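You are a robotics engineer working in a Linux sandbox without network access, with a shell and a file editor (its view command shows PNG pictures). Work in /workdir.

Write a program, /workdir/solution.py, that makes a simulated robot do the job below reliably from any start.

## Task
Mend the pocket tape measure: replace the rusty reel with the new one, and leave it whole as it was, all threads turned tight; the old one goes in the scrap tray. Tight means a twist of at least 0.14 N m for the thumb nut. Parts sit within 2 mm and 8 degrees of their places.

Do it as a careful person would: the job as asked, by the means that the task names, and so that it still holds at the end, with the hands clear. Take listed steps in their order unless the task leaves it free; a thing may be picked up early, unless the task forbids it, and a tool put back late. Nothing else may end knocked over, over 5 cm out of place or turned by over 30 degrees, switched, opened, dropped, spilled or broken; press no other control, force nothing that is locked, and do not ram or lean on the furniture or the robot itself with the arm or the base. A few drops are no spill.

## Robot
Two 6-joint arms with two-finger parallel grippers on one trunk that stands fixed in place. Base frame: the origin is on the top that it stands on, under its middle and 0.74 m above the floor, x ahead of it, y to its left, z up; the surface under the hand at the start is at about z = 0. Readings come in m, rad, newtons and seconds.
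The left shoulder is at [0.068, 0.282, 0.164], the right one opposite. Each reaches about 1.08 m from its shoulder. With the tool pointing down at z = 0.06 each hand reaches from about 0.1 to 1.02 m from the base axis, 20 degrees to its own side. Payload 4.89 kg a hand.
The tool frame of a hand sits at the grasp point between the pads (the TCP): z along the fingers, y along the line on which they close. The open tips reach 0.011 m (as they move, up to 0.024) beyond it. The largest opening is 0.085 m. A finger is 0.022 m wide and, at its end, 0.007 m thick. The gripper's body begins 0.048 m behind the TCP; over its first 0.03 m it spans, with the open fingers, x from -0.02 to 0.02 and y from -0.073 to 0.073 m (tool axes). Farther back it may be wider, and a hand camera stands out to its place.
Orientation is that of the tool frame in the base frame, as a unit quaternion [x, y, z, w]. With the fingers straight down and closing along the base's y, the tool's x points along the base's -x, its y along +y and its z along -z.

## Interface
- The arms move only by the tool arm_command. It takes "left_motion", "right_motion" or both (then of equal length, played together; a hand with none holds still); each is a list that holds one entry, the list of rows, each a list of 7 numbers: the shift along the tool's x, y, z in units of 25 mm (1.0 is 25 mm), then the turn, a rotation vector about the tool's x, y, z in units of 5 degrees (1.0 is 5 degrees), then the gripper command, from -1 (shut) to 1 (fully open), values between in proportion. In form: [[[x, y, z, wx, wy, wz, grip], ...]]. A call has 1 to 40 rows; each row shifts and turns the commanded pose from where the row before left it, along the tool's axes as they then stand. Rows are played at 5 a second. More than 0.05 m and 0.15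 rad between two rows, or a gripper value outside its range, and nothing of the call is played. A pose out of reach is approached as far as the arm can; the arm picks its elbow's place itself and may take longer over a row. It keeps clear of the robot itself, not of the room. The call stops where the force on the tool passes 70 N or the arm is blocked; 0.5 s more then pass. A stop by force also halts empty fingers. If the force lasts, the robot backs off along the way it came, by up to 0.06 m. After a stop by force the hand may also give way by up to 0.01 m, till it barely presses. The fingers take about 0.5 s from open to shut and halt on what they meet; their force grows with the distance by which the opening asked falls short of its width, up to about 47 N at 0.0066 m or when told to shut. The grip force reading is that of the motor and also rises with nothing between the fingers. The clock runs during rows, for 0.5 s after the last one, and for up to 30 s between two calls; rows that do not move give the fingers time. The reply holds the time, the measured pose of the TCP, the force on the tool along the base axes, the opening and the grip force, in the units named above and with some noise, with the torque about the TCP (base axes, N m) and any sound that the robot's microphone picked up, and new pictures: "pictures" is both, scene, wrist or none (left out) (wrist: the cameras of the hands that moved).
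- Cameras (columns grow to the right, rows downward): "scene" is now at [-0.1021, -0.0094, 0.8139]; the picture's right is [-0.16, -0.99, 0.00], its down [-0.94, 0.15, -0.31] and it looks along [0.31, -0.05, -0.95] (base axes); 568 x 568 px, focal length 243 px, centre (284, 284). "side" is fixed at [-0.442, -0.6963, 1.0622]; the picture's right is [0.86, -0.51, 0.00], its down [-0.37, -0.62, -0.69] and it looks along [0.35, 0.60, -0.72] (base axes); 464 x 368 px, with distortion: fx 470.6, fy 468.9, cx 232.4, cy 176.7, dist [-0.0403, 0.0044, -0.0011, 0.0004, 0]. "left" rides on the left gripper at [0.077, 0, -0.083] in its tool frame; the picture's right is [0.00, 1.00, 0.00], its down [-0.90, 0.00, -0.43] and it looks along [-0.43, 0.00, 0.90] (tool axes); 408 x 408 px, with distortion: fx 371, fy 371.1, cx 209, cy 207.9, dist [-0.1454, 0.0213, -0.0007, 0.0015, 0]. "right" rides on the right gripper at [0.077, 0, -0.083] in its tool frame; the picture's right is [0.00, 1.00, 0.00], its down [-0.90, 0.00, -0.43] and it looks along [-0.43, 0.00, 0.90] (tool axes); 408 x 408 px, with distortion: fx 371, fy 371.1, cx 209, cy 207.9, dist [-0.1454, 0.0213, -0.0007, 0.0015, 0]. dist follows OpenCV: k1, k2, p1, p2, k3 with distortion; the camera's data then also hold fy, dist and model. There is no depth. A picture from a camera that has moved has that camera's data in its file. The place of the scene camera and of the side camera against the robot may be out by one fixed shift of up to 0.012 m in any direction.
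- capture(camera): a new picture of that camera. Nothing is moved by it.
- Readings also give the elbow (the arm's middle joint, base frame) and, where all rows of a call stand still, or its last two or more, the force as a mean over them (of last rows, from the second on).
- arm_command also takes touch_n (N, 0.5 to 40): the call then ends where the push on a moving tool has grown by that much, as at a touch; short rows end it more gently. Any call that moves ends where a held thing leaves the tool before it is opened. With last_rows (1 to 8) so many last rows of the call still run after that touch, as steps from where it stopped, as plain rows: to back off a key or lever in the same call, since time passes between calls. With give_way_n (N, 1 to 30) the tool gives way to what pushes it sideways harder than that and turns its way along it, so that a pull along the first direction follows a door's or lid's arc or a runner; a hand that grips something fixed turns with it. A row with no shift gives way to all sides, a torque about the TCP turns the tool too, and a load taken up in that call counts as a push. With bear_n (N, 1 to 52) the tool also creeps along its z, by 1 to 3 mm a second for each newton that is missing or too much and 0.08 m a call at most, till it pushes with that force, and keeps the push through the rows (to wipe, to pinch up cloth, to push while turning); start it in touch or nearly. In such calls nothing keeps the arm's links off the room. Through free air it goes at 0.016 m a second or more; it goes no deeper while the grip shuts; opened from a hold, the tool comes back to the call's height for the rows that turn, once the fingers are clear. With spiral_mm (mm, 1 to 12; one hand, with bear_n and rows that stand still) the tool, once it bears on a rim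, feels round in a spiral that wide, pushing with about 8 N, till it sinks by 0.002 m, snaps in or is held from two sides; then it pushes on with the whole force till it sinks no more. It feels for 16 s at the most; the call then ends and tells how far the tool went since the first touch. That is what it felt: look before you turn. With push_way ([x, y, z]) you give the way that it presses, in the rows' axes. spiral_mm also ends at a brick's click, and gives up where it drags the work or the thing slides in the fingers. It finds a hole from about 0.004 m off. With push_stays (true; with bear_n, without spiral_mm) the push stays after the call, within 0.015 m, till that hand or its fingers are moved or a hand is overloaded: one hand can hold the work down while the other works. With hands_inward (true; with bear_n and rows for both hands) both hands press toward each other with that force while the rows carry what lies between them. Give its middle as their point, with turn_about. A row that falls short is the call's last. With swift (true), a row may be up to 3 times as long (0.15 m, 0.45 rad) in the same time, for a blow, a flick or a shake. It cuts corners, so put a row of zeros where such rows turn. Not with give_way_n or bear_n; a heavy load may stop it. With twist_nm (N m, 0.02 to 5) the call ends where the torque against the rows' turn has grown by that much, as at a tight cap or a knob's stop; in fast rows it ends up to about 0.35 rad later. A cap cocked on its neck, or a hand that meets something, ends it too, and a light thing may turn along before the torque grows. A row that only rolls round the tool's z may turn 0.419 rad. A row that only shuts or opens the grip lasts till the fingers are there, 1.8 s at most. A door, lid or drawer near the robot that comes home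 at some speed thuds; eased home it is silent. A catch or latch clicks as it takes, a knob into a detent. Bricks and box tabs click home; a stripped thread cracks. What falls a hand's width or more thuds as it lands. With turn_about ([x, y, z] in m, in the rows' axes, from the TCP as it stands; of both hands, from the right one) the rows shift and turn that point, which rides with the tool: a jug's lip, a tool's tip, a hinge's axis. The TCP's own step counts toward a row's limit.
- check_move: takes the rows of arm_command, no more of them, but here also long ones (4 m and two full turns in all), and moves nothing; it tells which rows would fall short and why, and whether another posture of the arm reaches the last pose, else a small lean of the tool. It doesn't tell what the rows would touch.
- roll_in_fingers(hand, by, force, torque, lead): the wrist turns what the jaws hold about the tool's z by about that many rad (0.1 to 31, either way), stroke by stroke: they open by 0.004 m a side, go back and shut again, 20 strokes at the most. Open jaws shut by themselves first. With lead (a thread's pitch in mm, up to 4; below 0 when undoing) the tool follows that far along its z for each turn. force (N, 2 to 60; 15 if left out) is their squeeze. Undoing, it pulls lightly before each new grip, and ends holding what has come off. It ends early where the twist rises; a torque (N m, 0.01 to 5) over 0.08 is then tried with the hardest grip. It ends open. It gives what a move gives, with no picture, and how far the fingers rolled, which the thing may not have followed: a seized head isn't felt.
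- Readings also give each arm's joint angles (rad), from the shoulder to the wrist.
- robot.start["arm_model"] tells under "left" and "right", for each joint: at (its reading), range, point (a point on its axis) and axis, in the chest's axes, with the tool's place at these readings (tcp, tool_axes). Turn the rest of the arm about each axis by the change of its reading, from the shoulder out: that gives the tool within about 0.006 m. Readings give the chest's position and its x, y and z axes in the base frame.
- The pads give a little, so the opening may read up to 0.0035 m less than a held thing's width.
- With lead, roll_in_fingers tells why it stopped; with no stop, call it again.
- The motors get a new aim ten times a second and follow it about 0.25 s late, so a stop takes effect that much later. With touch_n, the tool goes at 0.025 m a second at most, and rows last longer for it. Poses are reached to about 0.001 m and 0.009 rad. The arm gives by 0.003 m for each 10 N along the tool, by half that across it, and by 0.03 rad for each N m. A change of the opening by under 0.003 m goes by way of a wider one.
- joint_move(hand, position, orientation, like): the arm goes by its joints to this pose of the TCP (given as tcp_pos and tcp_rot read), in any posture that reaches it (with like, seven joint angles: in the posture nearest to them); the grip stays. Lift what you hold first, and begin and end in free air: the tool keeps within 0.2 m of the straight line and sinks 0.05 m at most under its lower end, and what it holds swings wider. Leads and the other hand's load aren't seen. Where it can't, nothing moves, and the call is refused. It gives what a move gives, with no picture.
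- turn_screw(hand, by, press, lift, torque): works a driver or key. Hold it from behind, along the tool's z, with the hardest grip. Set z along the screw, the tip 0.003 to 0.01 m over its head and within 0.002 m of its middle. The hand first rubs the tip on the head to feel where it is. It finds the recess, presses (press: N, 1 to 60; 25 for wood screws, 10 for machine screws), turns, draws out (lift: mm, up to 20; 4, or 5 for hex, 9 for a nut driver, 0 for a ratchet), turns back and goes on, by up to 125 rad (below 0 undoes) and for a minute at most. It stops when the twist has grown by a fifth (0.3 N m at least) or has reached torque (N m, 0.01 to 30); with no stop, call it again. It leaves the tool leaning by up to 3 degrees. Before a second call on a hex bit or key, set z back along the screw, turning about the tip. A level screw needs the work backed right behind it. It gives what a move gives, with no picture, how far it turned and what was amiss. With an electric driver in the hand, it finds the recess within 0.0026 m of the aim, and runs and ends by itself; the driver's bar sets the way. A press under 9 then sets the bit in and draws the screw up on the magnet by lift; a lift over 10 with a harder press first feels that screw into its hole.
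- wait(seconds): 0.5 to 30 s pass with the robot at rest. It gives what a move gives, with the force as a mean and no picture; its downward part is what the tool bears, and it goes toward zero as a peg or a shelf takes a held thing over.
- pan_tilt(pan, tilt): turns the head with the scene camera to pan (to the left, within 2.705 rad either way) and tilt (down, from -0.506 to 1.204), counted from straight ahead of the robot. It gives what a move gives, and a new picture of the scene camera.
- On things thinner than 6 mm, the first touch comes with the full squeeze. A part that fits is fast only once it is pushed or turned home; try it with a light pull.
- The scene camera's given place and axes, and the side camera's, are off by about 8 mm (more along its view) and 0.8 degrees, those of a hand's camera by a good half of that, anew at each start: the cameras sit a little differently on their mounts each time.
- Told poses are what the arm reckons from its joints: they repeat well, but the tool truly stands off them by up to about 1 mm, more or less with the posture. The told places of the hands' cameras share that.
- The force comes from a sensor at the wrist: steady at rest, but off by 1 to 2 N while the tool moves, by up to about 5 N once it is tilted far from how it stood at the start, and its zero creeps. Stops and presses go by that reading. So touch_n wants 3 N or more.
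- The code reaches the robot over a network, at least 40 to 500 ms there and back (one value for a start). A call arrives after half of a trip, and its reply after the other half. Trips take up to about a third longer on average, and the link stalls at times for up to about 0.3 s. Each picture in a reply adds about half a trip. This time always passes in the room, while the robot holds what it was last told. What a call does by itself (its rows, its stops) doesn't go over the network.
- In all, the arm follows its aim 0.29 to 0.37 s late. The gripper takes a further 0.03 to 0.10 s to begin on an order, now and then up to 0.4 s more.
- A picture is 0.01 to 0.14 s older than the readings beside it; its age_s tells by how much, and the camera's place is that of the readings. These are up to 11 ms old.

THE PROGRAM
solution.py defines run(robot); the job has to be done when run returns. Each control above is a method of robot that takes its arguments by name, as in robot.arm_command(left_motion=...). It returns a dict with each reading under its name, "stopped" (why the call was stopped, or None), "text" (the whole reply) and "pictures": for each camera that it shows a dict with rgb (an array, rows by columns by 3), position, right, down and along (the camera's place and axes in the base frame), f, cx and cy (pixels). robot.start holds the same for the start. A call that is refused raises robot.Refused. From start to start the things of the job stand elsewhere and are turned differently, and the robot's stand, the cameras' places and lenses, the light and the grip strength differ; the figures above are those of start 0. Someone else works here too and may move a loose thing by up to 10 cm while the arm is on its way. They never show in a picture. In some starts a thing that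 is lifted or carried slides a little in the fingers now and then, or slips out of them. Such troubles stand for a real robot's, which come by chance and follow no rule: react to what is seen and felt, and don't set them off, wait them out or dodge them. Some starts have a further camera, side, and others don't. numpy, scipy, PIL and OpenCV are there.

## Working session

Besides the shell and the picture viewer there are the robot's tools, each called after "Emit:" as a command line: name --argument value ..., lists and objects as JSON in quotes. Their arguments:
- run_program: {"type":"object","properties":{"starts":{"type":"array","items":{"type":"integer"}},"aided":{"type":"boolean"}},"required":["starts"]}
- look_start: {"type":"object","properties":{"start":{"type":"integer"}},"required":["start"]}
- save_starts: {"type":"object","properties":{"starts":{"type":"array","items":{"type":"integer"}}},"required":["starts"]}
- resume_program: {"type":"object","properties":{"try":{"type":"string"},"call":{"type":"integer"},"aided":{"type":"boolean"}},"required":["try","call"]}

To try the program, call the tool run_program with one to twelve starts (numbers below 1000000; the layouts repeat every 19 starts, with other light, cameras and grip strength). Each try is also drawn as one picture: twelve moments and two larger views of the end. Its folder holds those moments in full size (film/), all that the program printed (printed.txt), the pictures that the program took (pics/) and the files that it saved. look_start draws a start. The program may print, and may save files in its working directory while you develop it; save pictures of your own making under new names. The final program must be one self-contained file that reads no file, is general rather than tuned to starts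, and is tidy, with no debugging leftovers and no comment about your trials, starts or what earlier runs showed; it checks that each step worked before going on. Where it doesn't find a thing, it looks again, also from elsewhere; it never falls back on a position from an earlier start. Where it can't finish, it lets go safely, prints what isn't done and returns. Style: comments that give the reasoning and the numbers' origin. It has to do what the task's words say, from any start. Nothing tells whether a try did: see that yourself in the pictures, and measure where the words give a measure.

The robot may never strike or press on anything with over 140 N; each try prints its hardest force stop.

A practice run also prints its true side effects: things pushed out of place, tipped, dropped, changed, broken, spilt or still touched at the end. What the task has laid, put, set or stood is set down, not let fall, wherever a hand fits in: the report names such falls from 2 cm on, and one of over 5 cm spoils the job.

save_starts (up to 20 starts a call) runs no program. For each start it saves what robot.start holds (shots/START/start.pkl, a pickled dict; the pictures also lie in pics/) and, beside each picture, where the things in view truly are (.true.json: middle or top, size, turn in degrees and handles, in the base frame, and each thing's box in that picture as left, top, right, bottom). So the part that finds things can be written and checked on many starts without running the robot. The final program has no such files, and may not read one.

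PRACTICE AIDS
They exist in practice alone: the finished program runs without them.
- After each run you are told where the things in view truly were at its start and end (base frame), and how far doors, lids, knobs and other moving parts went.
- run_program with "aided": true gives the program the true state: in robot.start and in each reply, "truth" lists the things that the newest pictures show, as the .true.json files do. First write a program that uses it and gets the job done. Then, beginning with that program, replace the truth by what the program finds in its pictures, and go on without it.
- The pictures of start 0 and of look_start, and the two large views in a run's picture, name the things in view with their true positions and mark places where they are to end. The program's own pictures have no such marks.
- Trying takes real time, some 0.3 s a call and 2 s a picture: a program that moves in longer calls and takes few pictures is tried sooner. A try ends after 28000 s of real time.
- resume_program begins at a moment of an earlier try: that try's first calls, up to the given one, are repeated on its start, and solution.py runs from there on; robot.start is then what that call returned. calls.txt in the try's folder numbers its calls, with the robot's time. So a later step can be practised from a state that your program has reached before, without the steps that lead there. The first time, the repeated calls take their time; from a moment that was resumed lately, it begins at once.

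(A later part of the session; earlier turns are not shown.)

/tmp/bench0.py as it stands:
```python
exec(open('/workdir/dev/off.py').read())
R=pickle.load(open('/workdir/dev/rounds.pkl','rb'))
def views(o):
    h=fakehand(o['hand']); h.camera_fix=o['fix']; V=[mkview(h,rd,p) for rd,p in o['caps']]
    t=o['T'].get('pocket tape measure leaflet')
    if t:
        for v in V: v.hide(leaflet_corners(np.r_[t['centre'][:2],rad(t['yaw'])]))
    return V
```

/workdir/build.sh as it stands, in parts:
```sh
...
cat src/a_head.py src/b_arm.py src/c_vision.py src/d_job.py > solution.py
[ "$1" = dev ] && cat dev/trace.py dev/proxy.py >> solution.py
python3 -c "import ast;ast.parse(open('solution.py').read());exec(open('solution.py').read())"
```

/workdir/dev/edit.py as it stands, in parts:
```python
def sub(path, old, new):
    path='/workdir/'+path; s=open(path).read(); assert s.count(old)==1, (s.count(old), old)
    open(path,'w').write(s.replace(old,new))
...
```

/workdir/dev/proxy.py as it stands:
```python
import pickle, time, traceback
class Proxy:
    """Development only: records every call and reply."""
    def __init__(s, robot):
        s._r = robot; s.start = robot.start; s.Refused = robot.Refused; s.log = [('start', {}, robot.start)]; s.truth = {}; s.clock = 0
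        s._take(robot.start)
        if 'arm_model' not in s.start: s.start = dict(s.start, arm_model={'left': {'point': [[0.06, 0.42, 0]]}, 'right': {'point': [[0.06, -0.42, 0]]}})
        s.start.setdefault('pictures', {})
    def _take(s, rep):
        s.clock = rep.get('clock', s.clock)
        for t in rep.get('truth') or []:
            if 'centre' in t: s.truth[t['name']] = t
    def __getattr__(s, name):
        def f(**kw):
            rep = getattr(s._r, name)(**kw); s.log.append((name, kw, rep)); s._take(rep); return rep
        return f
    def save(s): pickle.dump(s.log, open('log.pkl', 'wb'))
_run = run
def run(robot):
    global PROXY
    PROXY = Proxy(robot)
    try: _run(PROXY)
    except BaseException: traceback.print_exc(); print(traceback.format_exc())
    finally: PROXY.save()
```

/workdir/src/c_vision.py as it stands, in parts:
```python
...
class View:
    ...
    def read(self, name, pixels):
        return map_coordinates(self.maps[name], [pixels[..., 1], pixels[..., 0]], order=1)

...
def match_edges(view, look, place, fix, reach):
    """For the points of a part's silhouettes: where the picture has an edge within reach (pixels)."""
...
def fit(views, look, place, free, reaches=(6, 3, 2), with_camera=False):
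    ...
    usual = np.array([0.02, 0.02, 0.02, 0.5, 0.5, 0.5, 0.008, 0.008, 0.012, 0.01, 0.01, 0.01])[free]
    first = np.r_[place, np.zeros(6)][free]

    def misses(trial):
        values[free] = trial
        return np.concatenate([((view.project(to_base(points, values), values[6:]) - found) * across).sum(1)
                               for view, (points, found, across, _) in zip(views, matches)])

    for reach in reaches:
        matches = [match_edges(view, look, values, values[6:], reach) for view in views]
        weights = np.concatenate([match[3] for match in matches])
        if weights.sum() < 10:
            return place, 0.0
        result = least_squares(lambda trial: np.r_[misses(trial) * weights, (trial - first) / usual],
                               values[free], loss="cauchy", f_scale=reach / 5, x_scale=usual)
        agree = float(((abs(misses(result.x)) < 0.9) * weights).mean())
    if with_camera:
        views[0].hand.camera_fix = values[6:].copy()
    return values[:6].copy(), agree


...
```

```bash
cd /workdir; sed -n 520,1040p src/d_job.py
```

```text
            raise Trouble(f"the grip on the {part.name} failed")
        self.held, hand.load, part.facing = part, grip.radius, None
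        self.slant, under = (0.0, 0.0), part.look.top / 2
        if grip.tipped and not by_faces:
            # The bank is toward the side that brings the top up. A tipped part rests on a corner.
            self.slant = (grip.tipped[0], grip.tipped[1] * np.sign(np.cos(turn)))
            under = 0.0105 if part is self.nut else 0.0235
        middle = hand.axes.T @ (to_base(part.look.top / 2 * UP, part.place) - hand.position)
        self.held_at = np.r_[tool_axes(pose((0, 0), 0, 0, *self.slant)) @ middle - under * UP, -turn]
        self.lift(CARRY + (0.008 if grip.tipped else part.look.radius * np.linalg.norm(part.place[TILT_X:])))
        part.blocked = []
        hand.travel(pose(hand.state, hand.state[2], hand.state[3]), hand.state[2])
        self.lay_aside(part.place)
        if part.grip is UPTURNED_NUT_GRIP:
            part.facing = hand.state[3]


# --------------------------------------------------------------------------------------
# The job. The case is light and loose. While the nut runs free, the hand that turns it also presses
# it on the table, whose friction holds about 0.007 N m for each newton. That cannot tighten it, for
# the nut slides in the pads from 13 N on; so for the last part the other hand pins the case.
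# --------------------------------------------------------------------------------------

RUN_PRESS = 10                          # holds against the free thread, which takes 0.03 N m
THREAD_TURNS, LOOSE_NUT = 6.1, 0.031    # the nut is off after that many turns, and then rests at this height
TIGHT = 0.14 + 0.06                     # what the task asks, and twice the error of the torque reading
FIRM = 0.3                              # a little under the twist at which the pads ride over the nut's corners
# The holder's shut fingers come from the side and set their lower edge on the cover's square corner,
# the only spot that is far enough from the nut. Banked by 50 degrees, its upper knuckle clears the
# other gripper by 2 cm and its lower one a tray's rim by 1 cm. 30 N hold over 0.3 N m.
CORNER, PIN_RADIUS, PIN_BANK, PIN_FORCE = rad(-43), 0.034, rad(50), 30
ROOMY = 0.55                            # over half of all yaws: room for half a turn, and for one of two opposite grips
SWING = rad(45)                         # of the hand beside the holder: one flat of the eight-sided nut


@dataclass
class Stance:
    """How both hands stand to tighten the nut."""
    turner: Hand
    yaw: float          # of the turner, in the middle of its swing
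    toward: float       # the direction from the nut to the holder
    turn: float         # how far the case must first be turned clockwise to bring its corner there
    pin: np.ndarray     # the holder's state at the touch
    ready: np.ndarray   # its upright state, with the wrist in the same place, from which it swings in
    room: float
    merit: float


class Job(Bench):
    def __init__(self, robot):
        super().__init__(robot)
        self.home = None            # where the tape measure lay
        self.nut_top = None         # TCP height at which shut fingers touched the seated nut
        self.turns_out = 0.0
        self.tried = []             # stances that did not work
        self.nut_on = True
        self.stuck = False          # the nut is too tight for one hand to undo
        self.scrapped = self.renewed = self.jammed = self.shut = self.tight = self.shifted = self.finished = False

    def begin(self):
        for hand in self.hands:
            hand.rise(TRAVEL_Z + 0.02, 0.045)
        self.hand.other.park()
        views = self.survey()
        for part in (self.new, self.case, self.tray):
            found = self.rough(views, part, (0.12, 0), 0.42)
            part.place = found[0][2] if found else None

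    def inspect(self, part=None):
        """See where the case is and what is on it; a part named is on it and gets its place from it."""
        self.locate(self.case)
        self.nut_on = self.case.look is CLOSED_CASE and nut_shows(self.views[0], self.case.place)
        self.case.grip = BY_NUT if self.nut_on else BY_POST
        self.renewed |= self.case.look is NEW_IN_CASE
        if self.home is None:
            self.home = self.case.place.copy()
        if part:
            part.place = self.seat(part)

    def seat(self, part):
        foot = {self.nut: LOOSE_NUT, self.cover: CASE_RIM}.get(part, CASE_FLOOR)
        return self.case.place + [0, 0, foot, 0, 0, 0]

    def step(self):
        """Look at the case, and do what its state calls for next."""
        if self.bare is None:
            self.begin()
        if self.case.place is not None and self.home is None:
            self.use(self.roomier_hand())
        if self.fallen:
            return self.recover(self.fallen)
        self.inspect()
        look, place = self.case.look, self.case.place
        self.shut &= self.nut_on
        if self.tight:
            self.put_back()
        elif (self.shut or self.stuck) and self.stance(place):
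            self.use_both_hands(self.stance(place))
        elif self.room(self.roomier_hand(), place) < ROOMY or self.nut_on and not self.stance(place):
            self.shifted = True
            self.move_aside(self.case, place, lambda _: self.inspect())
        elif self.nut_on and self.room(self.hand, place) < ROOMY:
            self.use(self.hand.other)
        elif self.nut_on:
            self.screw_home() if self.renewed and not self.jammed else self.unscrew()
        elif look is CLOSED_CASE:
            self.fit_part(self.nut) if self.renewed and not self.jammed else self.take_cover_off()
        elif look is NEW_IN_CASE:
            self.jammed = False
            self.fit_part(self.cover)
        elif look is RUSTY_IN_CASE or not self.scrapped:
            self.scrap()
        else:
            self.fit_part(self.new)

    def recover(self, part):
        """See how a fallen part lies, and put that right unless it lies flat and free."""
        if part is self.nut:
            self.inspect()
            # From one side a nut that lies beside the post may look like one that is on it.
            part.apart = not (self.nut_on and nut_shows(self.look(self.case.place, turn=np.pi), self.case.place))
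            part.looks = [NUT, FALLEN_NUT]
        if part.apart:
            self.locate(part)
            look, place = part.look, part.place
            if part.tumbled and not (look is FALLEN_NUT and part.grip is UPTURNED_NUT_GRIP):
                part.grip = part.tumbled[look]
            askew = look.radius * np.linalg.norm(place[TILT_X:]) > 0.002 or place[Z] > TRAY_FLOOR + 0.003
            may_stay = part is self.case or part is self.rusty and self.in_tray()
            if part.grip.tipped or askew or not may_stay and self.seen_free(around(look, place)) < 0.85:
                state = self.askew_way(part)
                if state is not None:
                    self.shifted |= part is self.case
                    self.pick_out(part, state)
                elif part.grip.tipped or askew:
                    self.use(self.hand.other)
                    raise Trouble(f"no room to take the {part.name}")
            if part.grip.tipped:
                return      # the next look shows how it has come to lie
        elif part is self.nut:
            part.grip = NUT_GRIP
        self.fallen = None

    def roomier_hand(self):
        return max((self.hand, self.hand.other),
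                   key=lambda hand: min(self.room(hand, self.case.place), 0.7) + 0.05 * (hand is self.hand))

    # ---- the nut
    def sweep(self):
        """The lowest and highest yaw between which the hand can turn on the nut."""
        yaws = self.hand.yaws(self.case.place)
        states = [pose(self.case.place, BY_NUT.height - 0.005, yaw) for yaw in yaws]
        yaws = longest_run(yaws, self.hand.column_clearance(states, BY_NUT.opening) > 0.002)
        if len(yaws) < 20:
            raise Trouble("no room to turn the nut")
        return yaws[0], yaws[-1]

    def grip_nut(self, yaw):
        hand = self.hand
        state = pose(self.case.place, BY_NUT.height + 0.0005, yaw)
        hand.opening = BY_NUT.opening
        above = pose(state, HOVER_Z, hand.state[3])
        if hand.state[2] < HOVER_Z + 0.005 and distance(hand.state, state) < 0.004:
            hand.run(hand.line(above) + hand.roll(yaw - above[3]))
        else:
            hand.travel(pose(state, HOVER_Z, yaw))
        if hand.run(hand.line(state, 0.004) + hand.still(), touch_n=5):
            raise Trouble("the fingers did not get down to the nut")
        hand.fingers(0)
        if abs(hand.width - BY_NUT.width) > 0.003:
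            raise Trouble("the grip on the nut failed")

    def release_nut(self):
        """A press leaves the true aim unknown by some mm; in free air the measured pose tells it again."""
        hand = self.hand
        hand.unload()
        hand.fingers(BY_NUT.opening)
        hand.rise(HOVER_Z)
        hand.trust_readings(1)

    def stroke(self, way):
        """One stroke on the nut, off (1) or on (-1). Returns how far it went on its thread, and how far
        the case turned along instead."""
        hand, before = self.hand, self.case.place[YAW]
        low, high = self.sweep()
        # Strokes that are no multiple of a half turn centre the nut from ever other sides.
        angle = max(angle for angle in rad([90, 135, 225, 270, 315]) if angle <= high - low)
        self.grip_nut(low if way > 0 else high)
        # The still rows give the press time to build up.
        stopped = hand.run(hand.still(4) + hand.roll(way * angle), bear_n=RUN_PRESS)
        if stopped:
            raise Trouble(f"turning the nut was stopped ({stopped})")
        self.release_nut()
        self.inspect()
        along = (way * (self.case.place[YAW] - before) + rad(20)) % (2 * np.pi) - rad(20)
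        self.turns_out += way * (angle - along) / (2 * np.pi)
        return angle - along, along

    def turn_case(self, angle):
        """With no press on it the case follows the nut."""
        low, high = self.sweep()
        angle = np.clip(angle, low - high, high - low)
        self.grip_nut(np.clip(self.hand.state[3], max(low, low - angle), min(high, high - angle)))
        self.hand.run(self.hand.roll(angle, 0.2))
        self.release_nut()

    def touch_nut(self):
        """The height at which shut fingers touch the top of the nut."""
        hand = self.hand
        hand.rise(HOVER_Z)
        hand.opening = 0
        hand.travel(pose(self.case.place, HOVER_Z, np.clip(hand.state[3], *self.sweep())))
        seated = NUT_SEAT + NUT_HEIGHT + tip_reach(0)
        touched = hand.feel_down(seated + 0.008, seated - 0.004)
        height = hand.position[2]
        hand.rise(HOVER_Z)
        if not touched:
            raise Trouble("the nut was not felt")
        return height

    def unscrew(self):
        hand, nut = self.hand, self.nut
        if self.nut_top is None:
            self.nut_top = self.touch_nut()
        while self.turns_out < THREAD_TURNS + 0.6:
            self.stuck = self.stroke(1)[0] < rad(30)
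            if self.stuck or not self.nut_on:
                return
        nut.place = self.seat(nut)
        self.take(nut, pose(nut.place, LOOSE_NUT + NUT_GRIP.height, hand.state[3]))
        # A short lift shows whether the case still hangs on the nut.
        hand.rise(hand.state[2] + 0.006, 0.003)
        view = View(hand)
        heights = [measure([view], CLOSED_CASE, self.case.place * [1, 1, 0, 1, 1, 1] + [0, 0, z, 0, 0, 0])[1]
                   for z in (0, 0.006)]
        if heights[1] > heights[0]:
            hand.feel_down(hand.state[2], hand.state[2] - 0.009)
            self.let_go()
            self.turns_out = 0.0
            raise Trouble("the nut was not off yet")
        self.case.looks = [CLOSED_CASE, RUSTY_IN_CASE, EMPTY_CASE, NEW_IN_CASE]
        self.lift()
        self.lay_aside(self.case.place)

    def screw_home(self):
        """Run the nut down until the case turns along with it, and check that it is as low as it was."""
        while self.turns_out > -3:
            went, along = self.stroke(-1)
            if not self.nut_on:
                return
            if went < rad(30) or along > rad(45) and self.turns_out < 1:
                break
        self.turns_out = 0.0
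        self.jammed = self.touch_nut() > self.nut_top + 0.0013
        if self.jammed:
            raise Trouble("the nut does not go down")
        self.shut = True

    def stance(self, place, margin=0.002):
        """The best way for both hands to meet at the case, or None. The case can be turned to suit it."""
        toward, sides = (grid.ravel() for grid in np.meshgrid(rad(np.arange(0.0, 360, 7.5)), [1, -1]))
        # The fingertips are wide enough for a corner that is 9 degrees off.
        turns = (place[YAW] + CORNER - toward) % (2 * np.pi)
        turns[abs(wrap(turns)) < rad(9)] = 0
        pins = np.array([pose(place[:3] + PIN_RADIUS * unit(angle), NUT_SEAT, angle + side * np.pi / 2, 0, side * PIN_BANK)
                         for angle, side in zip(toward, sides)])
        axes = tool_axes(pins)
        pins[:, :3] -= tip_reach(0) * axes[..., 2] + FINGER_THICKNESS * sides[:, None] * axes[..., 1]
        wrists = pins[:, :3] - WRIST_TO_TCP * axes[..., 2]
        stances = []
        for turner in [hand for hand in self.hands if self.room(hand, place) > 0.4]:
            holder = turner.other
            pins[:, 3] = holder.in_range(pins[:, 3], wrists)
            ready = np.array([pose(wrist, HOVER_Z, yaw) for wrist, yaw in zip(wrists, pins[:, 3])])
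            work = np.array([pose(place, BY_NUT.height, yaw) for yaw in turner.in_range(toward + np.pi, place)])
            room = [FAR_X - wrists[:, 0]]
            room += [holder.clearance(states, 0, work, True) for states in np.linspace(pins, ready, 4)[:3]]
            room += [holder.clearance(raised(ready, by), 0, work) for by in np.linspace(0, TRAVEL_Z - HOVER_Z, 4)]
            for swing in (-0.55 * SWING, 0.55 * SWING):
                swung = work + [0, 0, 0, swing, 0, 0]
                room += [turner.clearance(swung, BY_NUT.opening, pins, True), turner.column_clearance(swung, BY_NUT.opening)]
            room = np.min(room, 0)
            # 25 mm of room are plenty; what spares a turn of the case or a change of hands is worth some of it.
            merit = np.minimum(room, 0.025) - 0.005 * (turns > 0) - 0.0003 * turns - 0.01 * (turner is not self.hand)
            for tried in self.tried:
                merit -= 0.025 * (tried.turner is turner) * (abs(wrap(toward - tried.toward)) < rad(25))
            stances += [Stance(turner, work[k, 3], toward[k], turns[k], pins[k].copy(), ready[k], room[k], merit[k])
                        for k in np.flatnonzero(room > margin)]
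        return max(stances, key=lambda stance: stance.merit, default=None)

    def suits(self, part, spot):
        return part is not self.case or (max(self.room(hand, spot) for hand in self.hands) > ROOMY + 0.1
                                         and self.stance(np.r_[spot, 0], 0.01) is not None)

    def use_both_hands(self, stance):
        """Tighten the nut, or break it loose, while the other hand pins the case."""
        hand, holder = self.hand, self.hand.other
        if stance.turner is not hand:
            return self.use(stance.turner)
        if stance.turn:
            return self.turn_case(-stance.turn)     # clockwise, which cannot loosen the nut
        self.tried.append(stance)
        self.stuck = False
        self.grip_nut(stance.yaw + SWING / 2)
        holder.opening = 0
        try:
            holder.travel(pose(stance.ready, TRAVEL_Z, stance.ready[3]), TRAVEL_Z)
            holder.travel(stance.ready)
            self.pin_case(holder, stance.pin)
            worked = self.tighten(stance.yaw) if self.shut else self.loosen(stance.yaw)
            self.tight = worked and self.shut
        finally:
            hand.fingers(0.025)
            if abs(holder.state[5]) > 0.03:
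                holder.rise(stance.pin[2] + 0.008, 0.005)
                holder.run(holder.line(stance.ready, 0.02))
                holder.trust_readings(1)
            holder.travel(pose(holder.state, max(TRAVEL_Z, holder.state[2]), holder.state[3]))
            holder.park()
            self.release_nut()
        if not worked:
            raise Trouble("the nut did not get tight" if self.shut else "the nut did not come loose")
        self.tried.pop()

    def pin_case(self, holder, pin):
        over = raised(pin, 0.008)
        stopped = holder.run(holder.line(0.85 * over + 0.15 * holder.state, 0.02) + holder.still(2))
        stopped = stopped or holder.run(holder.line(over, 0.004) + holder.still(2), touch_n=6)
        if stopped or np.linalg.norm(holder.position - over[:3]) > 0.003:
            raise Trouble(f"the {holder.name} hand did not get to the cover")
        zero = holder.push      # the reading is off by some N at this bank
        touched = holder.run(holder.line(raised(pin, -0.006), 0.0012) + holder.still(), touch_n=4)
        if not touched or abs(holder.position[2] - pin[2]) > 0.003:
            raise Trouble(f"the {holder.name} hand did not meet the cover")
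        for _ in range(3):
            holder.run(holder.line(raised(holder.state, GIVE * (holder.push - zero - PIN_FORCE)), 0.002) + holder.still())
        if abs(holder.position[2] - pin[2]) > 0.005 or holder.push - zero < 0.7 * PIN_FORCE:
            raise Trouble(f"the {holder.name} hand slid off the cover")

    def loosen(self, yaw):
        """Two strokes take the nut well past the part of the thread that binds."""
        hand, pinned = self.hand, self.hand.other.push
        for _ in range(2):
            hand.fingers(0.025)
            hand.run(hand.roll(yaw - SWING / 2 - hand.state[3]))
            hand.fingers(0)
            if hand.run(hand.roll(SWING, SWING / 10)) or hand.other.push < 0.4 * pinned or not hand.holding:
                return False
        return True

    def tighten(self, yaw):
        """Turn in small steps, with no press that would add friction, until the nut is tight.

        The nut may catch early and then go on, so the first stroke is always made in full. A weak grip
        may never reach the firm twist; then the nut has to bear the tight one in three strokes.
        """
        hand, pinned, peaks = self.hand, self.hand.other.push, []
        while len(peaks) < 12 and sum(peak > TIGHT for peak in peaks) < 3:
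            hand.fingers(0.025)
            hand.run(hand.roll(yaw + SWING / 2 - hand.state[3]))
            zero = hand.twist_at_rest(3)
            hand.fingers(0)
            peaks.append(0.0)
            for _ in range(10):
                if hand.run(hand.roll(-SWING / 10)) or hand.other.push < 0.4 * pinned or not hand.holding:
                    return False
                if hand.reading("moment")[2] - zero > TIGHT:
                    peaks[-1] = max(peaks[-1], hand.twist_at_rest() - zero)
                if peaks[-1] > FIRM and len(peaks) > 1:
                    return True
        return peaks[-1] > TIGHT

    # ---- the other parts
    def take_cover_off(self):
        self.cover.place, self.cover.apart = self.seat(self.cover), False
        self.move_aside(self.cover, self.case.place, self.inspect)

    def tray_goal(self):
        """The tray's middle, or if that is cramped a spot as far off it as the open fingers allow."""
        spots = np.r_[self.tray.place[:2], TRAY_FLOOR] + np.r_[[[0, 0, 0]], circle(0.012, 8)[0]]
        return max(spots, key=lambda spot: min(0.008, max(
            self.put_states(hand, REEL_GRIP, spot, ANY_TURN, 0.0)[1].max() for hand in self.hands)))

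    def in_tray(self):
        """The middle of a reel in the tray lies within 57 mm of the tray's, that of one beside it beyond 87."""
        return self.tray.place is not None and distance(self.rusty.place, self.tray.place) < 0.07

    def scrap(self):
        rusty = self.rusty
        rusty.apart = self.case.look is not RUSTY_IN_CASE
        self.locate_tray()
        if rusty.apart:
            self.locate(rusty)
            self.scrapped = self.in_tray()
            if self.scrapped:
                return
        goal = self.tray_goal()
        put = self.fetch(rusty, goal, LEANS, self.locate if rusty.apart else self.inspect)
        state = self.state_for(goal, put)
        view, _ = self.view_past_load(state)
        if share([view], "red", disc(self.tray.place, 0, 0.05, TRAY_FLOOR)) < 0.85:
            raise Trouble("the scrap tray is no longer there")
        self.set_down(state)
        rusty.apart = True
        self.locate(rusty)
        self.scrapped = self.in_tray()

    def fit_part(self, part):
        """Bring a part over the post and lower it to its seat."""
        part.apart = True
        size = 3 if part is self.nut else 6
        put = self.fetch(part, self.seat(part)[:size], [0.0], self.locate)
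        hand = self.hand
        view, firm = self.view_past_load(self.state_for(self.seat(part)[:size], put))
        if not firm:
            raise Trouble(f"the {part.name} slid in the fingers")
        place, agree = fit([view], self.case.look, self.case.place, (X, Y, YAW), (10, 6, 3, 2))
        if agree < 0.4 or distance(place, self.case.place) > 0.006:
            raise Trouble("the case is no longer there")
        self.case.place = place
        seat = self.seat(part)[:size]
        state = self.state_for(seat, put)
        self.carry(state)
        self.lower_to_seat(state, state[2] + POST_TOP + 0.002 - seat[Z])
        part.apart = False
        if part is self.nut:
            self.turns_out = THREAD_TURNS
        self.let_go()

    def lower_to_seat(self, state, over_post):
        """The cover has 0.3 mm of play on the lip, less than the arm has in its joints. A part that rests
        too high is wiggled under a press too light to drag the case, until it drops in."""
        hand, part = self.hand, self.held
        hand.run(hand.line(pose(state, over_post, state[3]), 0.004) + hand.still())
        touched = hand.feel_down(over_post, state[2] - 0.004)
        for radius in (0.0015, 0.002, 0.0025, 0):
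            gap = hand.position[2] - state[2]
            if not hand.holding:
                raise Trouble(f"the {part.name} slipped out")
            if not touched or gap < -0.002:
                if part is self.nut:    # its faces look alike, but upside down it does not take the thread
                    self.fallen, part.grip = part, UPTURNED_NUT_GRIP
                raise Trouble(f"the {part.name} did not meet its seat")
            if gap < 0.001:
                return
            if radius:
                hand.run(hand.still(2) + hand.wiggle(radius), bear_n=3)
        raise Trouble(f"the {part.name} stuck {1000 * gap:.0f} mm over its seat")

    def put_back(self):
        """Lay the tape measure as it lay: tightening has turned it, and it may have been moved for room."""
        case = self.case
        miss = wrap(self.home[YAW] - case.place[YAW])
        if not self.shifted or distance(self.home, case.place) < 0.01:
            self.finished = abs(miss) < rad(8)
            if not self.finished:
                self.turn_case(miss)
            return
        for hand in (self.hand, self.hand.other):
            for part_of_turn in (1, 0.5, 0):
                goal = np.r_[self.home[:3], case.place[YAW] + part_of_turn * miss, 0, 0]
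                way = self.way(hand, case, goal)
                if way and hand is not self.hand:
                    return self.use(hand)
                if way:
                    self.take(case, way[0])
                    self.lift()
                    return self.set_down(self.state_for(goal, way[1]))
        raise Trouble("neither hand can put the tape measure back")

    # ---- the whole
    def make_safe(self):
        """Put down what is held and get the hand clear of the table."""
        hand = self.hand
        hand.unload()
        if self.held and hand.holding:
            self.lift()
            if hand.holding:
                return self.lay_aside(self.case.place)
        if self.held:
            self.fallen, self.held.place, self.held.apart = self.held, self.held_place(), True
        self.held, hand.load = None, 0.0
        if hand.opening == 0:
            hand.fingers(min(hand.width + 0.015, FULL_OPENING))
        hand.rise(HOVER_Z)

    def withdraw(self):
        try:
            self.make_safe()
        except Trouble:
            self.hand.feel_down(self.hand.state[2], tip_reach(0))
            self.let_go()
        try:
            self.hand.to_gate()
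        except Trouble as trouble:
            print("Trouble:", trouble)

    def not_done(self):
        return [text for done, text in (
            (self.scrapped, "the rusty reel is not in the scrap tray"), (self.renewed, "the new reel is not in"),
            (self.shut, "the tape measure is not screwed shut"), (self.tight, "the nut is not tight"),
            (self.finished, "the tape measure may not lie as it lay")) if not done]


def run(robot):
    job, troubles = Job(robot), []
    # The job takes 10 to 20 steps, and each slip adds 3 or 4.
    for _ in range(60):
        try:
            job.make_safe()
            job.step()
        except Trouble as trouble:
            print("Trouble:", trouble)
            troubles.append(str(trouble))
        if job.finished or troubles and troubles.count(troubles[-1]) >= 6:
            break
    job.withdraw()
    print("Not done: " + "; ".join(job.not_done()) if job.not_done() else "The tape measure is mended.")
```

```bash
cd /workdir; cat dev/trace.py dev/edit.py dev/off.py /tmp/c1.py dev/exp_edge.py dev/exp_drop.py; ls runs | tail -30
```

```text
# ---- development tracing
np.set_printoptions(precision=1, suppress=True, linewidth=220)
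TRUE = {'tape measure': 'tape measure case', 'cover': 'tape measure cover'}
def _tp(name):
    t = PROXY.truth.get(TRUE.get(name, name))
    if not t: return None
    y = rad(t['yaw']); off = {'reel': [.0078, -.0031], 'measure': [.0013, 0], 'cover': [.0013, 0]}.get(name.split()[-1], [0, 0])
    return np.r_[np.array(t['centre'][:2]) - spin(y)[:2, :2] @ off, t['foot_top_z'][0], y, rad(t['tilt'])]
def _fm(p): return '(%.1f %.1f %.1f y%.1f)' % (*(np.array(p[:3]) * 1000), np.degrees(wrap(p[3])))
def _err(name, p):
    t = _tp(name)
    return '' if t is None or p is None else ' err' + _fm(p[:4] - t[:4]) + (' tilt%.0f' % np.degrees(t[4]) if t[4] else '')
def _say(*a): print('[%d #%d]' % (PROXY.clock, len(PROXY.log) - 1), *a)
LOOKS = {id(v): k for k, v in list(globals().items()) if isinstance(v, Look)}
_fits = []
def _wrap(cls, name, after, before=None):
    f = getattr(cls, name)
    def g(self, *a, **k):
        if before: before(self, *a, **k)
        r = f(self, *a, **k)
        if after: after(self, r, *a, **k)
        return r
    setattr(cls, name, g)
_fit = fit
def fit(views, look, place, *a, **k):
    r = _fit(views, look, place, *a, **k); _fits.append((LOOKS.get(id(look)), r)); return r
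def _ag(look): return next(('%.2f' % r[1] for n, r in _fits[::-1] if n == LOOKS[id(look)]), '-')
_wrap(Bench, 'close_look', lambda s, r, p, t: (not _quiet or not r) and _say('see' if r else 'MISS', p.name, LOOKS[id(p.look)], _fm(p.place), _ag(p.look), _err(p.name, p.place)))
_wrap(Bench, 'locate_tray', lambda s, r: _say('tray', _fm(s.tray.place), _err('scrap tray', s.tray.place)))
_wrap(Bench, 'calibrate', lambda s, r, *a: r and _say('calib', s.hand.name, '%.3f' % s.hand.calibration, s.hand.camera_fix * 1000, '%.2f' % _fits[-1][1][1] if _fits else ''))
_wrap(Bench, 'use', None, lambda s, h: h is not s.hand and _say('use', h.name))
_wrap(Job, 'begin', lambda s, r: _say('leaflet', s.hand.leaflet if s.hand.leaflet is None else _fm(np.insert(s.hand.leaflet, 2, 0)) + _err('pocket tape measure leaflet', np.insert(s.hand.leaflet, 2, 0)), [_err(p.name, p.place)[:16] if p.place is not None else None for p in (s.new, s.case, s.tray)]))
_wrap(Bench, 'take', lambda s, r, p, st: _say('take', p.name, 'w%.1f' % (s.hand.width * 1000), 'lean%.0f' % np.degrees(st[4]) if abs(st[4]) > .01 else '', _fm(s.held_at), '%.2f' % _fits[-1][1][1], _err(p.name, s.held_place())))
_wrap(Bench, 'view_past_load', lambda s, r, st: _say('held', r[1], _fm(s.held_at), '%.2f' % _fits[-1][1][1], 'fit', _err(s.held.name, _fits[-1][1][0])))
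_wrap(Bench, 'let_go', None, lambda s: _say('let go', s.held.name, _fm(s.held_place()), 'F', s.hand.reading('wrist_force'), 'case', _ag(s.case.look), _err('tape measure', s.case.place)))
_wrap(Job, 'touch_nut', lambda s, r: _say('nut top %.1f' % (r * 1000)))
_st = []
def _rel():
    T = PROXY.truth
    return '%d' % ((T['thumb nut']['yaw'] - T['tape measure case']['yaw'] + 180) % 360 - 180) if 'thumb nut' in T and 'tape measure case' in T else '?'
_wrap(Job, 'stroke', lambda s, r, w: _st.append('%d+%d:%s' % (*np.degrees(r), _rel())), lambda s, w: _quiet.append(1))
_wrap(Job, 'stroke', lambda s, r, w: _quiet.clear())
_wrap(Job, 'use_both_hands', None, lambda s, st: _say('stance', st.turner.name, 'toward %.0f bank %.0f room %.0f' % (*np.degrees([wrap(st.toward), st.pin[5]]), st.room * 1000)))
_wrap(Job, 'pin_case', lambda s, r, h, p: _say('pinned', (h.position - p[:3]) * 1000, h.reading('wrist_force'), 'turner', s.hand.reading('wrist_force')))
def _wr(s, r, y):
    out = []
    for n, kw, rep in PROXY.log[_n[0]:]:
        out.append(('w' if n == 'wait' else '') + '%d' % round(rep[s.hand.name + '_moment'][2] * 100) + ('/%.0f' % (rep[s.hand.name + '_width'] * 1000) if n != 'wait' else ''))
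    _say('wrench', r, ' '.join(out), s.hand.reading('wrist_force'), s.hand.other.reading('wrist_force'))
_wrap(Job, 'tighten', _wr, lambda s, *a: _n.__setitem__(0, len(PROXY.log)))
_wrap(Job, 'loosen', _wr, lambda s, *a: _n.__setitem__(0, len(PROXY.log)))
def _lr(s, r, p):
    t = PROXY.truth.get(TRUE.get(p.name, p.name)) or {}
    _say('round' if r else 'ROUND MISS', p.name, LOOKS[id(p.look)], _fm(p.place), 'tilt %.0f' % np.degrees(np.linalg.norm(p.place[4:])), '%.2f' % _fits[-1][1][1], 'true', t.get('centre'), t.get('yaw'), t.get('tilt'))
_wrap(Bench, 'look_round', _lr)
_wrap(Bench, 'askew_way', lambda s, r, p: _say('askew way', None if r is None else (r[:3] * 1000, np.degrees(r[3:])), 'free %.2f' % s.seen_free(around(p.look, p.place))))
_wrap(Job, 'put_back', None, lambda s: _say('rel', _rel()))
_quiet = []
_say0 = _say
def _say(*a):
    if _st: print('   strokes', ' '.join(_st)); _st.clear()
    _say0(*a)
_wrap(Job, 'make_safe', None, lambda s: (s.held or s.hand.opening == 0 or s.hand.state[2] < .07) and _say('make safe', s.hand.position * 1000, s.hand.reading('wrist_force'), 'w%.1f' % (s.hand.width * 1000), s.hand.readings['stopped']))
_wrap(Job, 'lower_to_seat', lambda s, r, st, o: _say('seated after %d calls, gap %.1f' % (len(PROXY.log) - _n[0], (s.hand.position[2] - st[2]) * 1000)), lambda s, *a: _n.__setitem__(0, len(PROXY.log)))
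_n = [0]

_print = print
def print(*a):
    _print(*a, file=open('trace.txt', 'a'))
    if str(a[0]).startswith(('Trouble', 'Not done', 'The tape', 'Traceback')): _print(*a)
def sub(path, old, new):
    path='/workdir/'+path; s=open(path).read(); assert s.count(old)==1, (s.count(old), old)
    open(path,'w').write(s.replace(old,new))
A,B,C,D=('src/a_head.py','src/b_arm.py','src/c_vision.py','src/d_job.py')
"""Offline harness: rebuild Views from logs."""
import pickle,types,sys,time,glob
src="".join(open(f"/workdir/src/{f}").read() for f in ("a_head.py","b_arm.py","c_vision.py"))
exec(src)
sys.path.insert(0,'/workdir/dev'); from mont import montage
np.set_printoptions(precision=1,suppress=True,linewidth=220)
def fakehand(name): return types.SimpleNamespace(name=name,camera_fix=np.zeros(6))
def mkview(h,rd,pic):
    h.position=np.array(rd[h.name+'_tcp_pos']); h.axes=Rotation.from_quat(rd[h.name+'_tcp_rot']).as_matrix(); h.width=rd[h.name+'_width']
    return View(h,pic)
def captures(run):
    """(index, hand name, readings, picture, truth)"""
    rd={}; out=[]; T={}
    for i,(name,kw,rep) in enumerate(pickle.load(open(f'/workdir/runs/{run}/log.pkl','rb'))):
        rd.update(rep)
        T=dict(T,**{t['name']:t for t in rep.get('truth') or [] if 'centre' in t})
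        if name=='capture' and kw['camera'] in('left','right'): out.append((i,kw['camera'],dict(rd),rep['pictures'][kw['camera']],T))
    return out
def tplace(T,name):
    t=T[name]; y=rad(t['yaw']); off={'reel':[.0078,-.0031],'nut':[0,0],'case':[.0013,0],'cover':[.0013,0]}.get(name.split()[-1],[0,0])
    return np.r_[np.array(t['centre'][:2])-spin(y)[:2,:2]@off,t['foot_top_z'][0],y,0,0]
def fm(p): return '(%.1f %.1f %.1f y%.1f t%.1f %.1f)'%(*(p[:3]*1000),*np.degrees([wrap(p[3]),p[4],p[5]]))
def draw(v,look,place,k=3,half=90):
    im=cv2.resize(v.picture['rgb'][...,::-1],None,fx=k,fy=k,interpolation=cv2.INTER_CUBIC)
    pts,found,ac,w=match_edges(v,look,place,v.hand.camera_fix,2); u=v.project(to_base(pts,place))
    for a,b,ww in zip(u,found,w):
        ok=np.linalg.norm(a-b)<.9 and ww>.3
        cv2.circle(im,tuple(((a+.5)*k).astype(int).tolist()),1,(0,255,0) if ok else (0,0,255),-1)
    c=(np.clip(v.project(place[:3]+look.top*UP),half,408-half)*k).astype(int)
    return im[c[1]-half*k:c[1]+half*k,c[0]-half*k:c[0]+half*k].copy()
exec(open('/workdir/dev/off.py').read())
import pickle
log=pickle.load(open('/workdir/runs/030_start16/log.pkl','rb'))[:60]
rd={}; caps=[]; T={}
for i,(name,kw,rep) in enumerate(log):
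    rd.update(rep); T=dict(T,**{t['name']:t for t in rep.get('truth') or [] if 'centre' in t})
    if name=='capture' and 12<=i<=23: caps.append((i,dict(rd),rep['pictures'][kw['camera']]))
pickle.dump((caps,T),open('/tmp/c16.pkl','wb'))
h=fakehand('right'); V=[mkview(h,r,p) for i,r,p in caps]
for (i,r,p),v in zip(caps,V): print(i,v.tcp*1000,np.degrees(np.arctan2(v.tool[1,0],v.tool[0,0])))
t=tplace(T,'tape measure case'); print(fm(t))
found=[detect([v],CLOSED_CASE,0,t,0.03) for v in V]; print([(fm(p),round(s,2)) for p,s in found])
_f=fit
def fit(*a,**k):
    r=_f(*a,**k); print(fm(r[0]),'%.2f'%r[1],h.camera_fix*1000); return r
calibrate(V,CLOSED_CASE,np.median([p for p,_ in found],0))
cv2.imwrite('/tmp/m.png',np.vstack([np.hstack([v.picture['rgb'][...,::-1] for v in V[k:k+3]]) for k in (0,3)]))

# ---- experiment: stand the new reel on its edge, topple it the wrong way, and let the program put it right
def run(robot):
    job = Job(robot); job.begin(); job.use(job.roomier_hand()); job.inspect(); new = job.new
    def settle(limit, wrong=False):
        for k in range(limit):
            try:
                job.make_safe()
                if job.fallen is None: return
                STANDING_GRIP.tipped = (0.0, rad(35 if wrong else -35))
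                job.recover(job.fallen)
                t = PROXY.truth['new reel']; _say('after recover', new.grip.tipped, t['centre'], t['tilt'])
                if wrong and new.grip is STANDING_GRIP: return
            except Trouble as t: print('Trouble:', t)
    for wrong in (False, True):
        try:
            job.fallen = new; job.locate(new)
            new.grip = Grip(0.031, 0.0445, 0.062, -UPTURNED_REEL_GRIP.turns, 0.048, rad(35), TOPPLE)
            state = job.askew_way(new)
            if state is None:
                new.grip = REEL_GRIP; job.fallen = None; job.move_aside(new, job.case.place, job.locate); job.fallen = new; job.locate(new)
                new.grip = Grip(0.031, 0.0445, 0.062, -UPTURNED_REEL_GRIP.turns, 0.048, rad(35), TOPPLE); state = job.askew_way(new)
            job.pick_out(new, state)
        except Trouble as t: print('Trouble:', t)
        settle(8, wrong)
        if wrong: settle(8)
    job.withdraw(); print('The tape: fallen', job.fallen and job.fallen.name, PROXY.truth['new reel']['tilt'])

# ---- experiment: drop loads on purpose at awkward places
_rng = np.random.default_rng(int(abs(hash(os.getcwd())) % 100000) if (os := __import__('os')) else 0)
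_path, _left, _plan, JOB = [], {}, {}, []
_wrap(Job, '__init__', lambda s, r, robot: JOB.append(s))
_wrap(Hand, 'row', lambda s, r, *a, **k: _path.append(s.aim.copy()))
_hrun = Hand.run
def _near(job, p, kind, r):
    if kind == 'case': return distance(p, job.case.place) < r
    if kind == 'any': return _rng.random() < 0.15
    for n in ('scrap tray', 'refill tray'):
        t = PROXY.truth.get(n)
        if t:
            q = abs((np.r_[p[:2], 0] - np.r_[t['centre'][:2], 0]) @ spin(rad(t['yaw'])))[:2].max()
            if abs(q - 0.065) < r: return True
    return False
def _drun(self, rows, **o):
    path = _path[-len(rows):] if rows else []; del _path[:]
    job = JOB[0]; part = job.held
    if part and self.opening == 0 and not o and len(rows) > 2 and _left.setdefault(part.name, 1 if part is job.case else 2) > 0 and job.fallen is None:
        if part.name not in _plan:
            kind = 'any' if part is job.case else _rng.choice(['case', 'rim']) if part.grip is REEL_GRIP else 'case'
            _plan[part.name] = (kind, _rng.uniform(0.008, 0.05) if kind == 'case' else 0.014)
        kind, r = _plan[part.name]
        ks = [k for k, p in enumerate(path) if p[2] + job.held_at[2] > 0.035 and _near(job, p, kind, r) and (kind != 'case' or distance(p, job.case.place) > 0.004)]
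        if not ks and kind == 'case' and distance(path[0], path[-1]) > 0.02 and distance(path[-1], job.case.place) < 0.003: ks = [-9]
        if ks and _rng.random() < 0.7:
            _left[part.name] -= 1; del _plan[part.name]
            k = int(_rng.choice(ks))
            if k == -9:
                rows = [list(np.array(rows[0]) * ([(distance(self.position, job.case.place) - r) / np.linalg.norm(np.array(rows[0][:3]) * .025)] * 3 + [0, 0, 0, 1]))]
            else: rows = rows[:k + 1]
            g = 2 * (self.width + 0.014) / FULL_OPENING - 1
            _hrun(self, rows + [[0] * 6 + [-1]] * int(_rng.integers(0, 2)) + [[0] * 6 + [g]] * 3)
            self.aim, self.aim_axes = self.position, self.axes
            _hrun(self, self.still(4)); _say('DROP', part.name, kind, '%.0f' % (distance(self.position, job.case.place) * 1000), 'w%.1f' % (self.width * 1000))
            return 'dropped'
    return _hrun(self, rows, **o)
Hand.run = _drun
026_start36
027_start1
028_start37
028_start38
028_start39
028_start40
028_start41
028_start42
028_start43
028_start44
028_start45
028_start46
028_start47
028_start48
029_start49
029_start50
029_start51
029_start52
029_start53
029_start54
029_start55
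029_start56
029_start57
029_start58
029_start59
029_start60
030_start1
030_start16
030_start4
030_start8
```

```bash
cd /workdir; python3 - <<'E'
exec(open('/workdir/dev/edit.py').read())
sub('dev/proxy.py',"""        def f(**kw):
""","""        def f(**kw):
            if len(s.log) > 1000: raise KeyboardInterrupt('call cap')
""")
E
python3 /tmp/c1.py; grep -h calib runs/029*/trace.txt runs/030*/trace.txt; ls /tmp/*.py dev
```

```text
13 [138.3 -21.4  74.9] -1.1456517173568415
15 [133.3  -5.5  74.7] 28.822640448486155
17 [137.1 -29.1  74.6] -11.364215047807239
19 [124.  -49.1  74.8] -51.07918774590866
21 [101.8 -56.9  74.6] -91.4582043972962
23 [135.9 -42.6 150.2] -31.32433180677118
(108.0 -22.2 0.0 y-39.0 t0.0 0.0)
[('(102.9 -22.1 0.0 y0.0 t0.0 0.0)', 0.46), ('(102.6 -24.1 0.0 y0.0 t0.0 0.0)', 0.45), ('(102.5 -22.5 0.0 y0.0 t0.0 0.0)', 0.46), ('(104.0 -17.3 0.0 y0.0 t0.0 0.0)', 0.55), ('(107.4 -16.0 0.0 y0.0 t0.0 0.0)', 0.57), ('(105.5 -21.0 0.0 y0.0 t0.0 0.0)', 0.81)]
(107.2 -22.3 0.0 y-34.0 t0.0 0.0) 1.00 [  9.5  -0.5  11.6   0.1 -39.   84.1]
(107.2 -22.2 0.0 y-43.7 t0.0 0.0) 0.95 [  9.5  -0.5  11.6   0.1 -39.   84.1]
(107.2 -22.2 0.0 y-43.7 t0.0 0.0) 0.95 [  9.5  -0.5  11.6   0.1 -39.   84.1]
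(107.2 -22.3 0.0 y-44.3 t0.0 0.0) 0.98 [ 11.1  -0.9  11.1  -2.1 -44.9  97.8]
[41 #23] calib right 0.096 [-0.8 -0.8  3.9 -5.5 -5.1  2.4] 0.99
[386 #216] calib left 0.073 [ 0.1  2.3 -4.5  7.6 -6.5 14.5] 0.81
[429 #244] calib left 0.099 [-0.7  1.9 -3.6  6.7 -2.7 -6.5] 0.84
[42 #23] calib right 0.096 [ 0.9  0.9 -5.6 -7.4  1.5  2.2] 0.98
[37 #23] calib right 0.019 [-3.7  0.7  5.7 -5.2  2.8  5.2] 0.99
[78 #40] calib left 0.096 [ 2.3  0.8 -4.  -3.4 -2.5 -0.5] 0.99
[493 #263] calib right 0.073 [-5.   1.8  8.5 -6.   7.5 -1.8] 0.97
[540 #291] calib right 0.099 [-3.1  2.1  8.7 -4.8  1.4  1.3] 0.67
[42 #23] calib right 0.096 [ 1.1 -2.8 -0.6  5.7 -2.9 -1.7] 0.99
[558 #313] calib left 0.096 [  2.9   1.4 -11.2   2.3  -1.   -3.2] 0.99
[42 #23] calib right 0.096 [ 0.2  1.3  7.8  1.5  3.5 -0.8] 0.98
[535 #294] calib left 0.096 [  2.8  -3.9   7.5  -3.4   0.8 -12.5] 0.97
[45 #23] calib right 0.096 [ 3.  -1.8 15.4  4.7 -2.4  9.2] 0.97
[421 #218] calib left 0.073 [ 3.2 -2.2 -0.2  3.4 -3.   1.4] 0.75
[494 #259] calib left 0.099 [  2.4  -2.3   1.    4.5   1.5 -12.4] 0.77
[42 #23] calib right 0.038 [ 3.  -1.9 -4.5 -1.9  6.5 -3.7] 0.96
[84 #49] calib right 0.096 [  1.9  -2.7  -4.5  -6.8  10.8 -15.8] 0.98
[426 #225] calib left 0.073 [-2.4  1.6 -1.9 -1.8 -2.9 18.3] 0.73
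[474 #253] calib left 0.099 [-3.1  1.6 -0.8 -0.7 -0.3 -2.9] 0.78
[41 #23] calib right 0.096 [-1.   2.2 -5.4 -3.1  2.1 -9.9] 0.99
[187 #102] calib left 0.096 [ 0.3  2.6  7.4 -6.2 -4.8  0.1] 0.97
[39 #23] calib right 0.034 [-4.8  0.   7.  -4.3  4.3 -2.4] 0.97
[85 #49] calib right 0.096 [-4.7 -0.7  6.8 -8.2  3.6  3. ] 0.98
[124 #66] calib left 0.096 [ 2.3 -3.5  6.9  0.4  1.5  1.5] 0.98
[40 #23] calib right 0.096 [-0.9 -1.2  5.   2.5 -0.4 -5.2] 0.98
[42 #23] calib right 0.096 [ -0.6  -6.1   1.7   2.8 -13.2   3.2] 0.99
[316 #185] calib left 0.022 [  2.8   0.8   6.3  -8.4   3.7 -10.9] 0.83
[46 #23] calib right 0.096 [ 0.2 -6.9  0.6 -0.6  3.2 -1.6] 0.99
[47 #23] calib right 0.096 [-1.8  1.1  3.5  2.4  2.9  0. ] 0.98
[43 #23] calib right 0.072 [ 11.1  -0.9  11.1  -2.1 -44.9  97.8] 0.98
[48 #23] calib right 0.096 [-3.2 -5.5 -8.  -1.8  3.   7.8] 0.98
[42 #23] calib right 0.096 [ 0.   2.5  6.5 -6.1  2.4 -1.8] 0.97
/tmp/a.py
/tmp/b.py
/tmp/b1.py
/tmp/b2.py
/tmp/b3.py
/tmp/b4.py
/tmp/b5.py
/tmp/b6.py
/tmp/bench0.py
/tmp/body.py
/tmp/c.py
/tmp/c1.py
/tmp/c_try.py
/tmp/col.py
/tmp/e1.py
/tmp/e2.py
/tmp/e3.py
/tmp/e4.py
/tmp/e5.py
/tmp/e6.py
/tmp/e7.py
/tmp/exp.py
/tmp/g.py
/tmp/geo.py
/tmp/keep.py
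/tmp/m.py
/tmp/o.py
/tmp/ov.py
/tmp/pb.py
/tmp/pb2.py
/tmp/pb3.py
/tmp/reach.py
/tmp/sol.py
/tmp/t1.py
/tmp/t2.py
/tmp/t3.py
/tmp/t4.py
/tmp/t5.py
/tmp/t5base.py
/tmp/t6.py
/tmp/t7.py
/tmp/t8.py
/tmp/t9.py
/tmp/v1.py
/tmp/v2.py
/tmp/v26.py
/tmp/z.py

dev:
bench0.py
bench_round.py
calls.py
cam0.py
e1.py
e10.py
e2.py
e3.py
e4.py
e5.py
e6.py
e7.py
e8.py
e9.py
edit.py
exp_body.py
exp_drop.py
exp_edge.py
exp_pin.py
exp_pin2.py
exp_top.py
exp_twist.py
feas.py
feas2.py
kin0.py
kin1.py
layouts.pkl
layouts.py
lib0.py
mkrounds.py
mont.py
moves.py
off.py
proxy.py
replay.py
rounds.pkl
src_029
src_before_twohand
trace.py
```

```bash
cd /workdir; python3 - <<'E'
exec(open('/workdir/dev/edit.py').read())
sub(C,"""    for reach in reaches:
        matches = [match_edges(view, look, values, values[6:], reach) for view in views]
""","""    def costs(trial):
        \"\"\"An edge that is far off counts little (Cauchy's loss), a surprising value in full.\"\"\"
        edges = misses(trial) * weights / (reach / 5)
        return np.r_[reach / 5 * np.sign(edges) * np.sqrt(np.log1p(edges ** 2)), (trial - first) / usual]

    for reach in reaches:
        matches = [match_edges(view, look, values, values[6:], reach) for view in views]
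""")
sub(C,"""        result = least_squares(lambda trial: np.r_[misses(trial) * weights, (trial - first) / usual],
                               values[free], loss="cauchy", f_scale=reach / 5, x_scale=usual)
""","""        result = least_squares(costs, values[free], x_scale=usual)
""")
E
time python3 /tmp/c1.py | tail -5; cat dev/bench_round.py; cat /tmp/b5.py
```

```text
[('(102.9 -22.1 0.0 y0.0 t0.0 0.0)', 0.46), ('(102.6 -24.1 0.0 y0.0 t0.0 0.0)', 0.45), ('(102.5 -22.5 0.0 y0.0 t0.0 0.0)', 0.46), ('(104.0 -17.3 0.0 y0.0 t0.0 0.0)', 0.55), ('(107.4 -16.0 0.0 y0.0 t0.0 0.0)', 0.57), ('(105.5 -21.0 0.0 y0.0 t0.0 0.0)', 0.81)]
(107.3 -21.8 0.0 y-34.0 t0.0 0.0) 1.00 [ 0.5 -1.2 10.9 -1.  -4.7  3.5]
(107.3 -21.7 0.0 y-38.4 t0.0 0.0) 0.97 [ 0.5 -1.2 10.9 -1.  -4.7  3.5]
(107.3 -21.7 0.0 y-38.4 t0.0 0.0) 0.97 [ 0.5 -1.2 10.9 -1.  -4.7  3.5]
(107.3 -21.8 0.0 y-38.4 t0.0 0.0) 0.98 [ 0.6 -1.4 10.8 -1.7 -5.1  4.6]
exec(open('/workdir/dev/bench0.py').read())
from multiprocessing import Pool
TILTS = np.r_[[[0, 0]], 0.45 * unit(rad(np.arange(0.0, 360, 60)))[:, :2]]
def ma(views, look, rough):
    if look is NUT_ON_SIDE: return measure_askew(views,look,rough)
    top = to_base(look.top * UP, rough); fits=[]
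    for tilt in TILTS:
        place = np.r_[rough[:4], tilt]
        place[:3] += top - to_base(look.top * UP, place)
        fits.append(fit(views, look.main_edge if look.marks else look, place, (X, Y, Z, TILT_X, TILT_Y), (10, 8, 6, 4, 3, 2)))
    place, _ = max(fits, key=lambda f: f[1])
    return measure(views, look, place, range(6))
LOOKS={'thumb nut':[FALLEN_NUT,NUT_ON_SIDE],'cover':[COVER],'new reel':[NEW_REEL],'rusty reel':[RUSTY_REEL],'tape measure':[CLOSED_CASE]}
OFF={'cover':[.0013,0,.007],'new reel':[.0078,-.0031,.009],'rusty reel':[.0078,-.0031,.009],'tape measure':[.0013,0,.017],'thumb nut':[0,0,.0055]}
def one(o):
    V=views(o); c=np.array(o['t']['centre']); d=np.linalg.norm(o['centre']-c[:2]); t0=time.time()
    if d>.3: return ''
    s='%s %d %s d%.0f z%.0f t%d'%(o['run'][4:],o['n'],o['part'][:5],d*1000,c[2]*1000,o['t']['tilt'])
    taken=[np.array(o['T'][n]['centre']) for n in ('new reel','rusty reel') if o['part']=='thumb nut' and n in o['T'] and np.linalg.norm(np.subtract(o['T'][n]['centre'],o['T']['tape measure case']['centre']))>.03]
    best=(0,1,0,0)
    for l in LOOKS[o['part']]:
        q,ag=find_askew(V,l,o['centre'],taken)
        e=to_base(np.array(OFF[o['part']]),q)-c
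        s+=' | ag%.2f t%.0f e%s'%(ag,np.degrees(np.linalg.norm(q[4:])),np.round(e*1000).astype(int))
        best=max(best,(ag,np.linalg.norm(e),np.degrees(np.linalg.norm(q[4:])),l is NUT_ON_SIDE))
    tt=o['t']['tilt']%180
    good=best[0]>.6 and best[1]<.005 and (abs(best[2]-tt)<6 or best[3] and tt==90)
    if good or d>.1 and best[0]<.45: return ''
    return s+' %.1fs'%(time.time()-t0)
with Pool(2) as P:
    for s in P.map(one,R):
        if s: print(s)
exec(open('/workdir/dev/bench0.py').read())
import re
from multiprocessing import Pool
def sets(run):
    lines=open('/workdir/runs/'+run+'/trace.txt').read().split('\n'); caps={c[0]:c for c in captures(run)}; idx=sorted(caps); fix={}; out=[]
    for l in lines:
        m=re.search(r'calib (\w+) [\d.]+ \[(.*)\]',l)
        if m: fix[m.group(1)]=np.array(m.group(2).split(),float)/1000
        m=re.search(r'#(\d+)\] (ROUND MISS) (new reel)',l)
        if m:
            k=idx.index(int(m.group(1))); g=[caps[i] for i in idx[k-3:k+1]]
            out.append(dict(run=run,n=g[-1][0],hand=g[0][1],fix=fix[g[0][1]],caps=[(c[2],c[3]) for c in g],T=g[-1][4]))
    return out
S=sets('029_start54')[:7]+sets('028_start42')[:4]
def one(o):
    V=views(o); t0=time.time(); c=np.array([.124,-.098,0]) if '54' in o['run'] else np.array([.195,.042,0])
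    q,s=find_on_edge(V,NEW_ON_EDGE,c,[])
    return '%s %d %s sure %.2f mid %s %s %.1fs'%(o['run'],o['n'],o['hand'],s,to_base(REEL_RADIUS*UP,q)*1000,fm(q),time.time()-t0)
with Pool(2) as P: print('\n'.join(P.map(one,S)))
real	0m2.304s
user	0m1.848s
sys	0m0.544s
```

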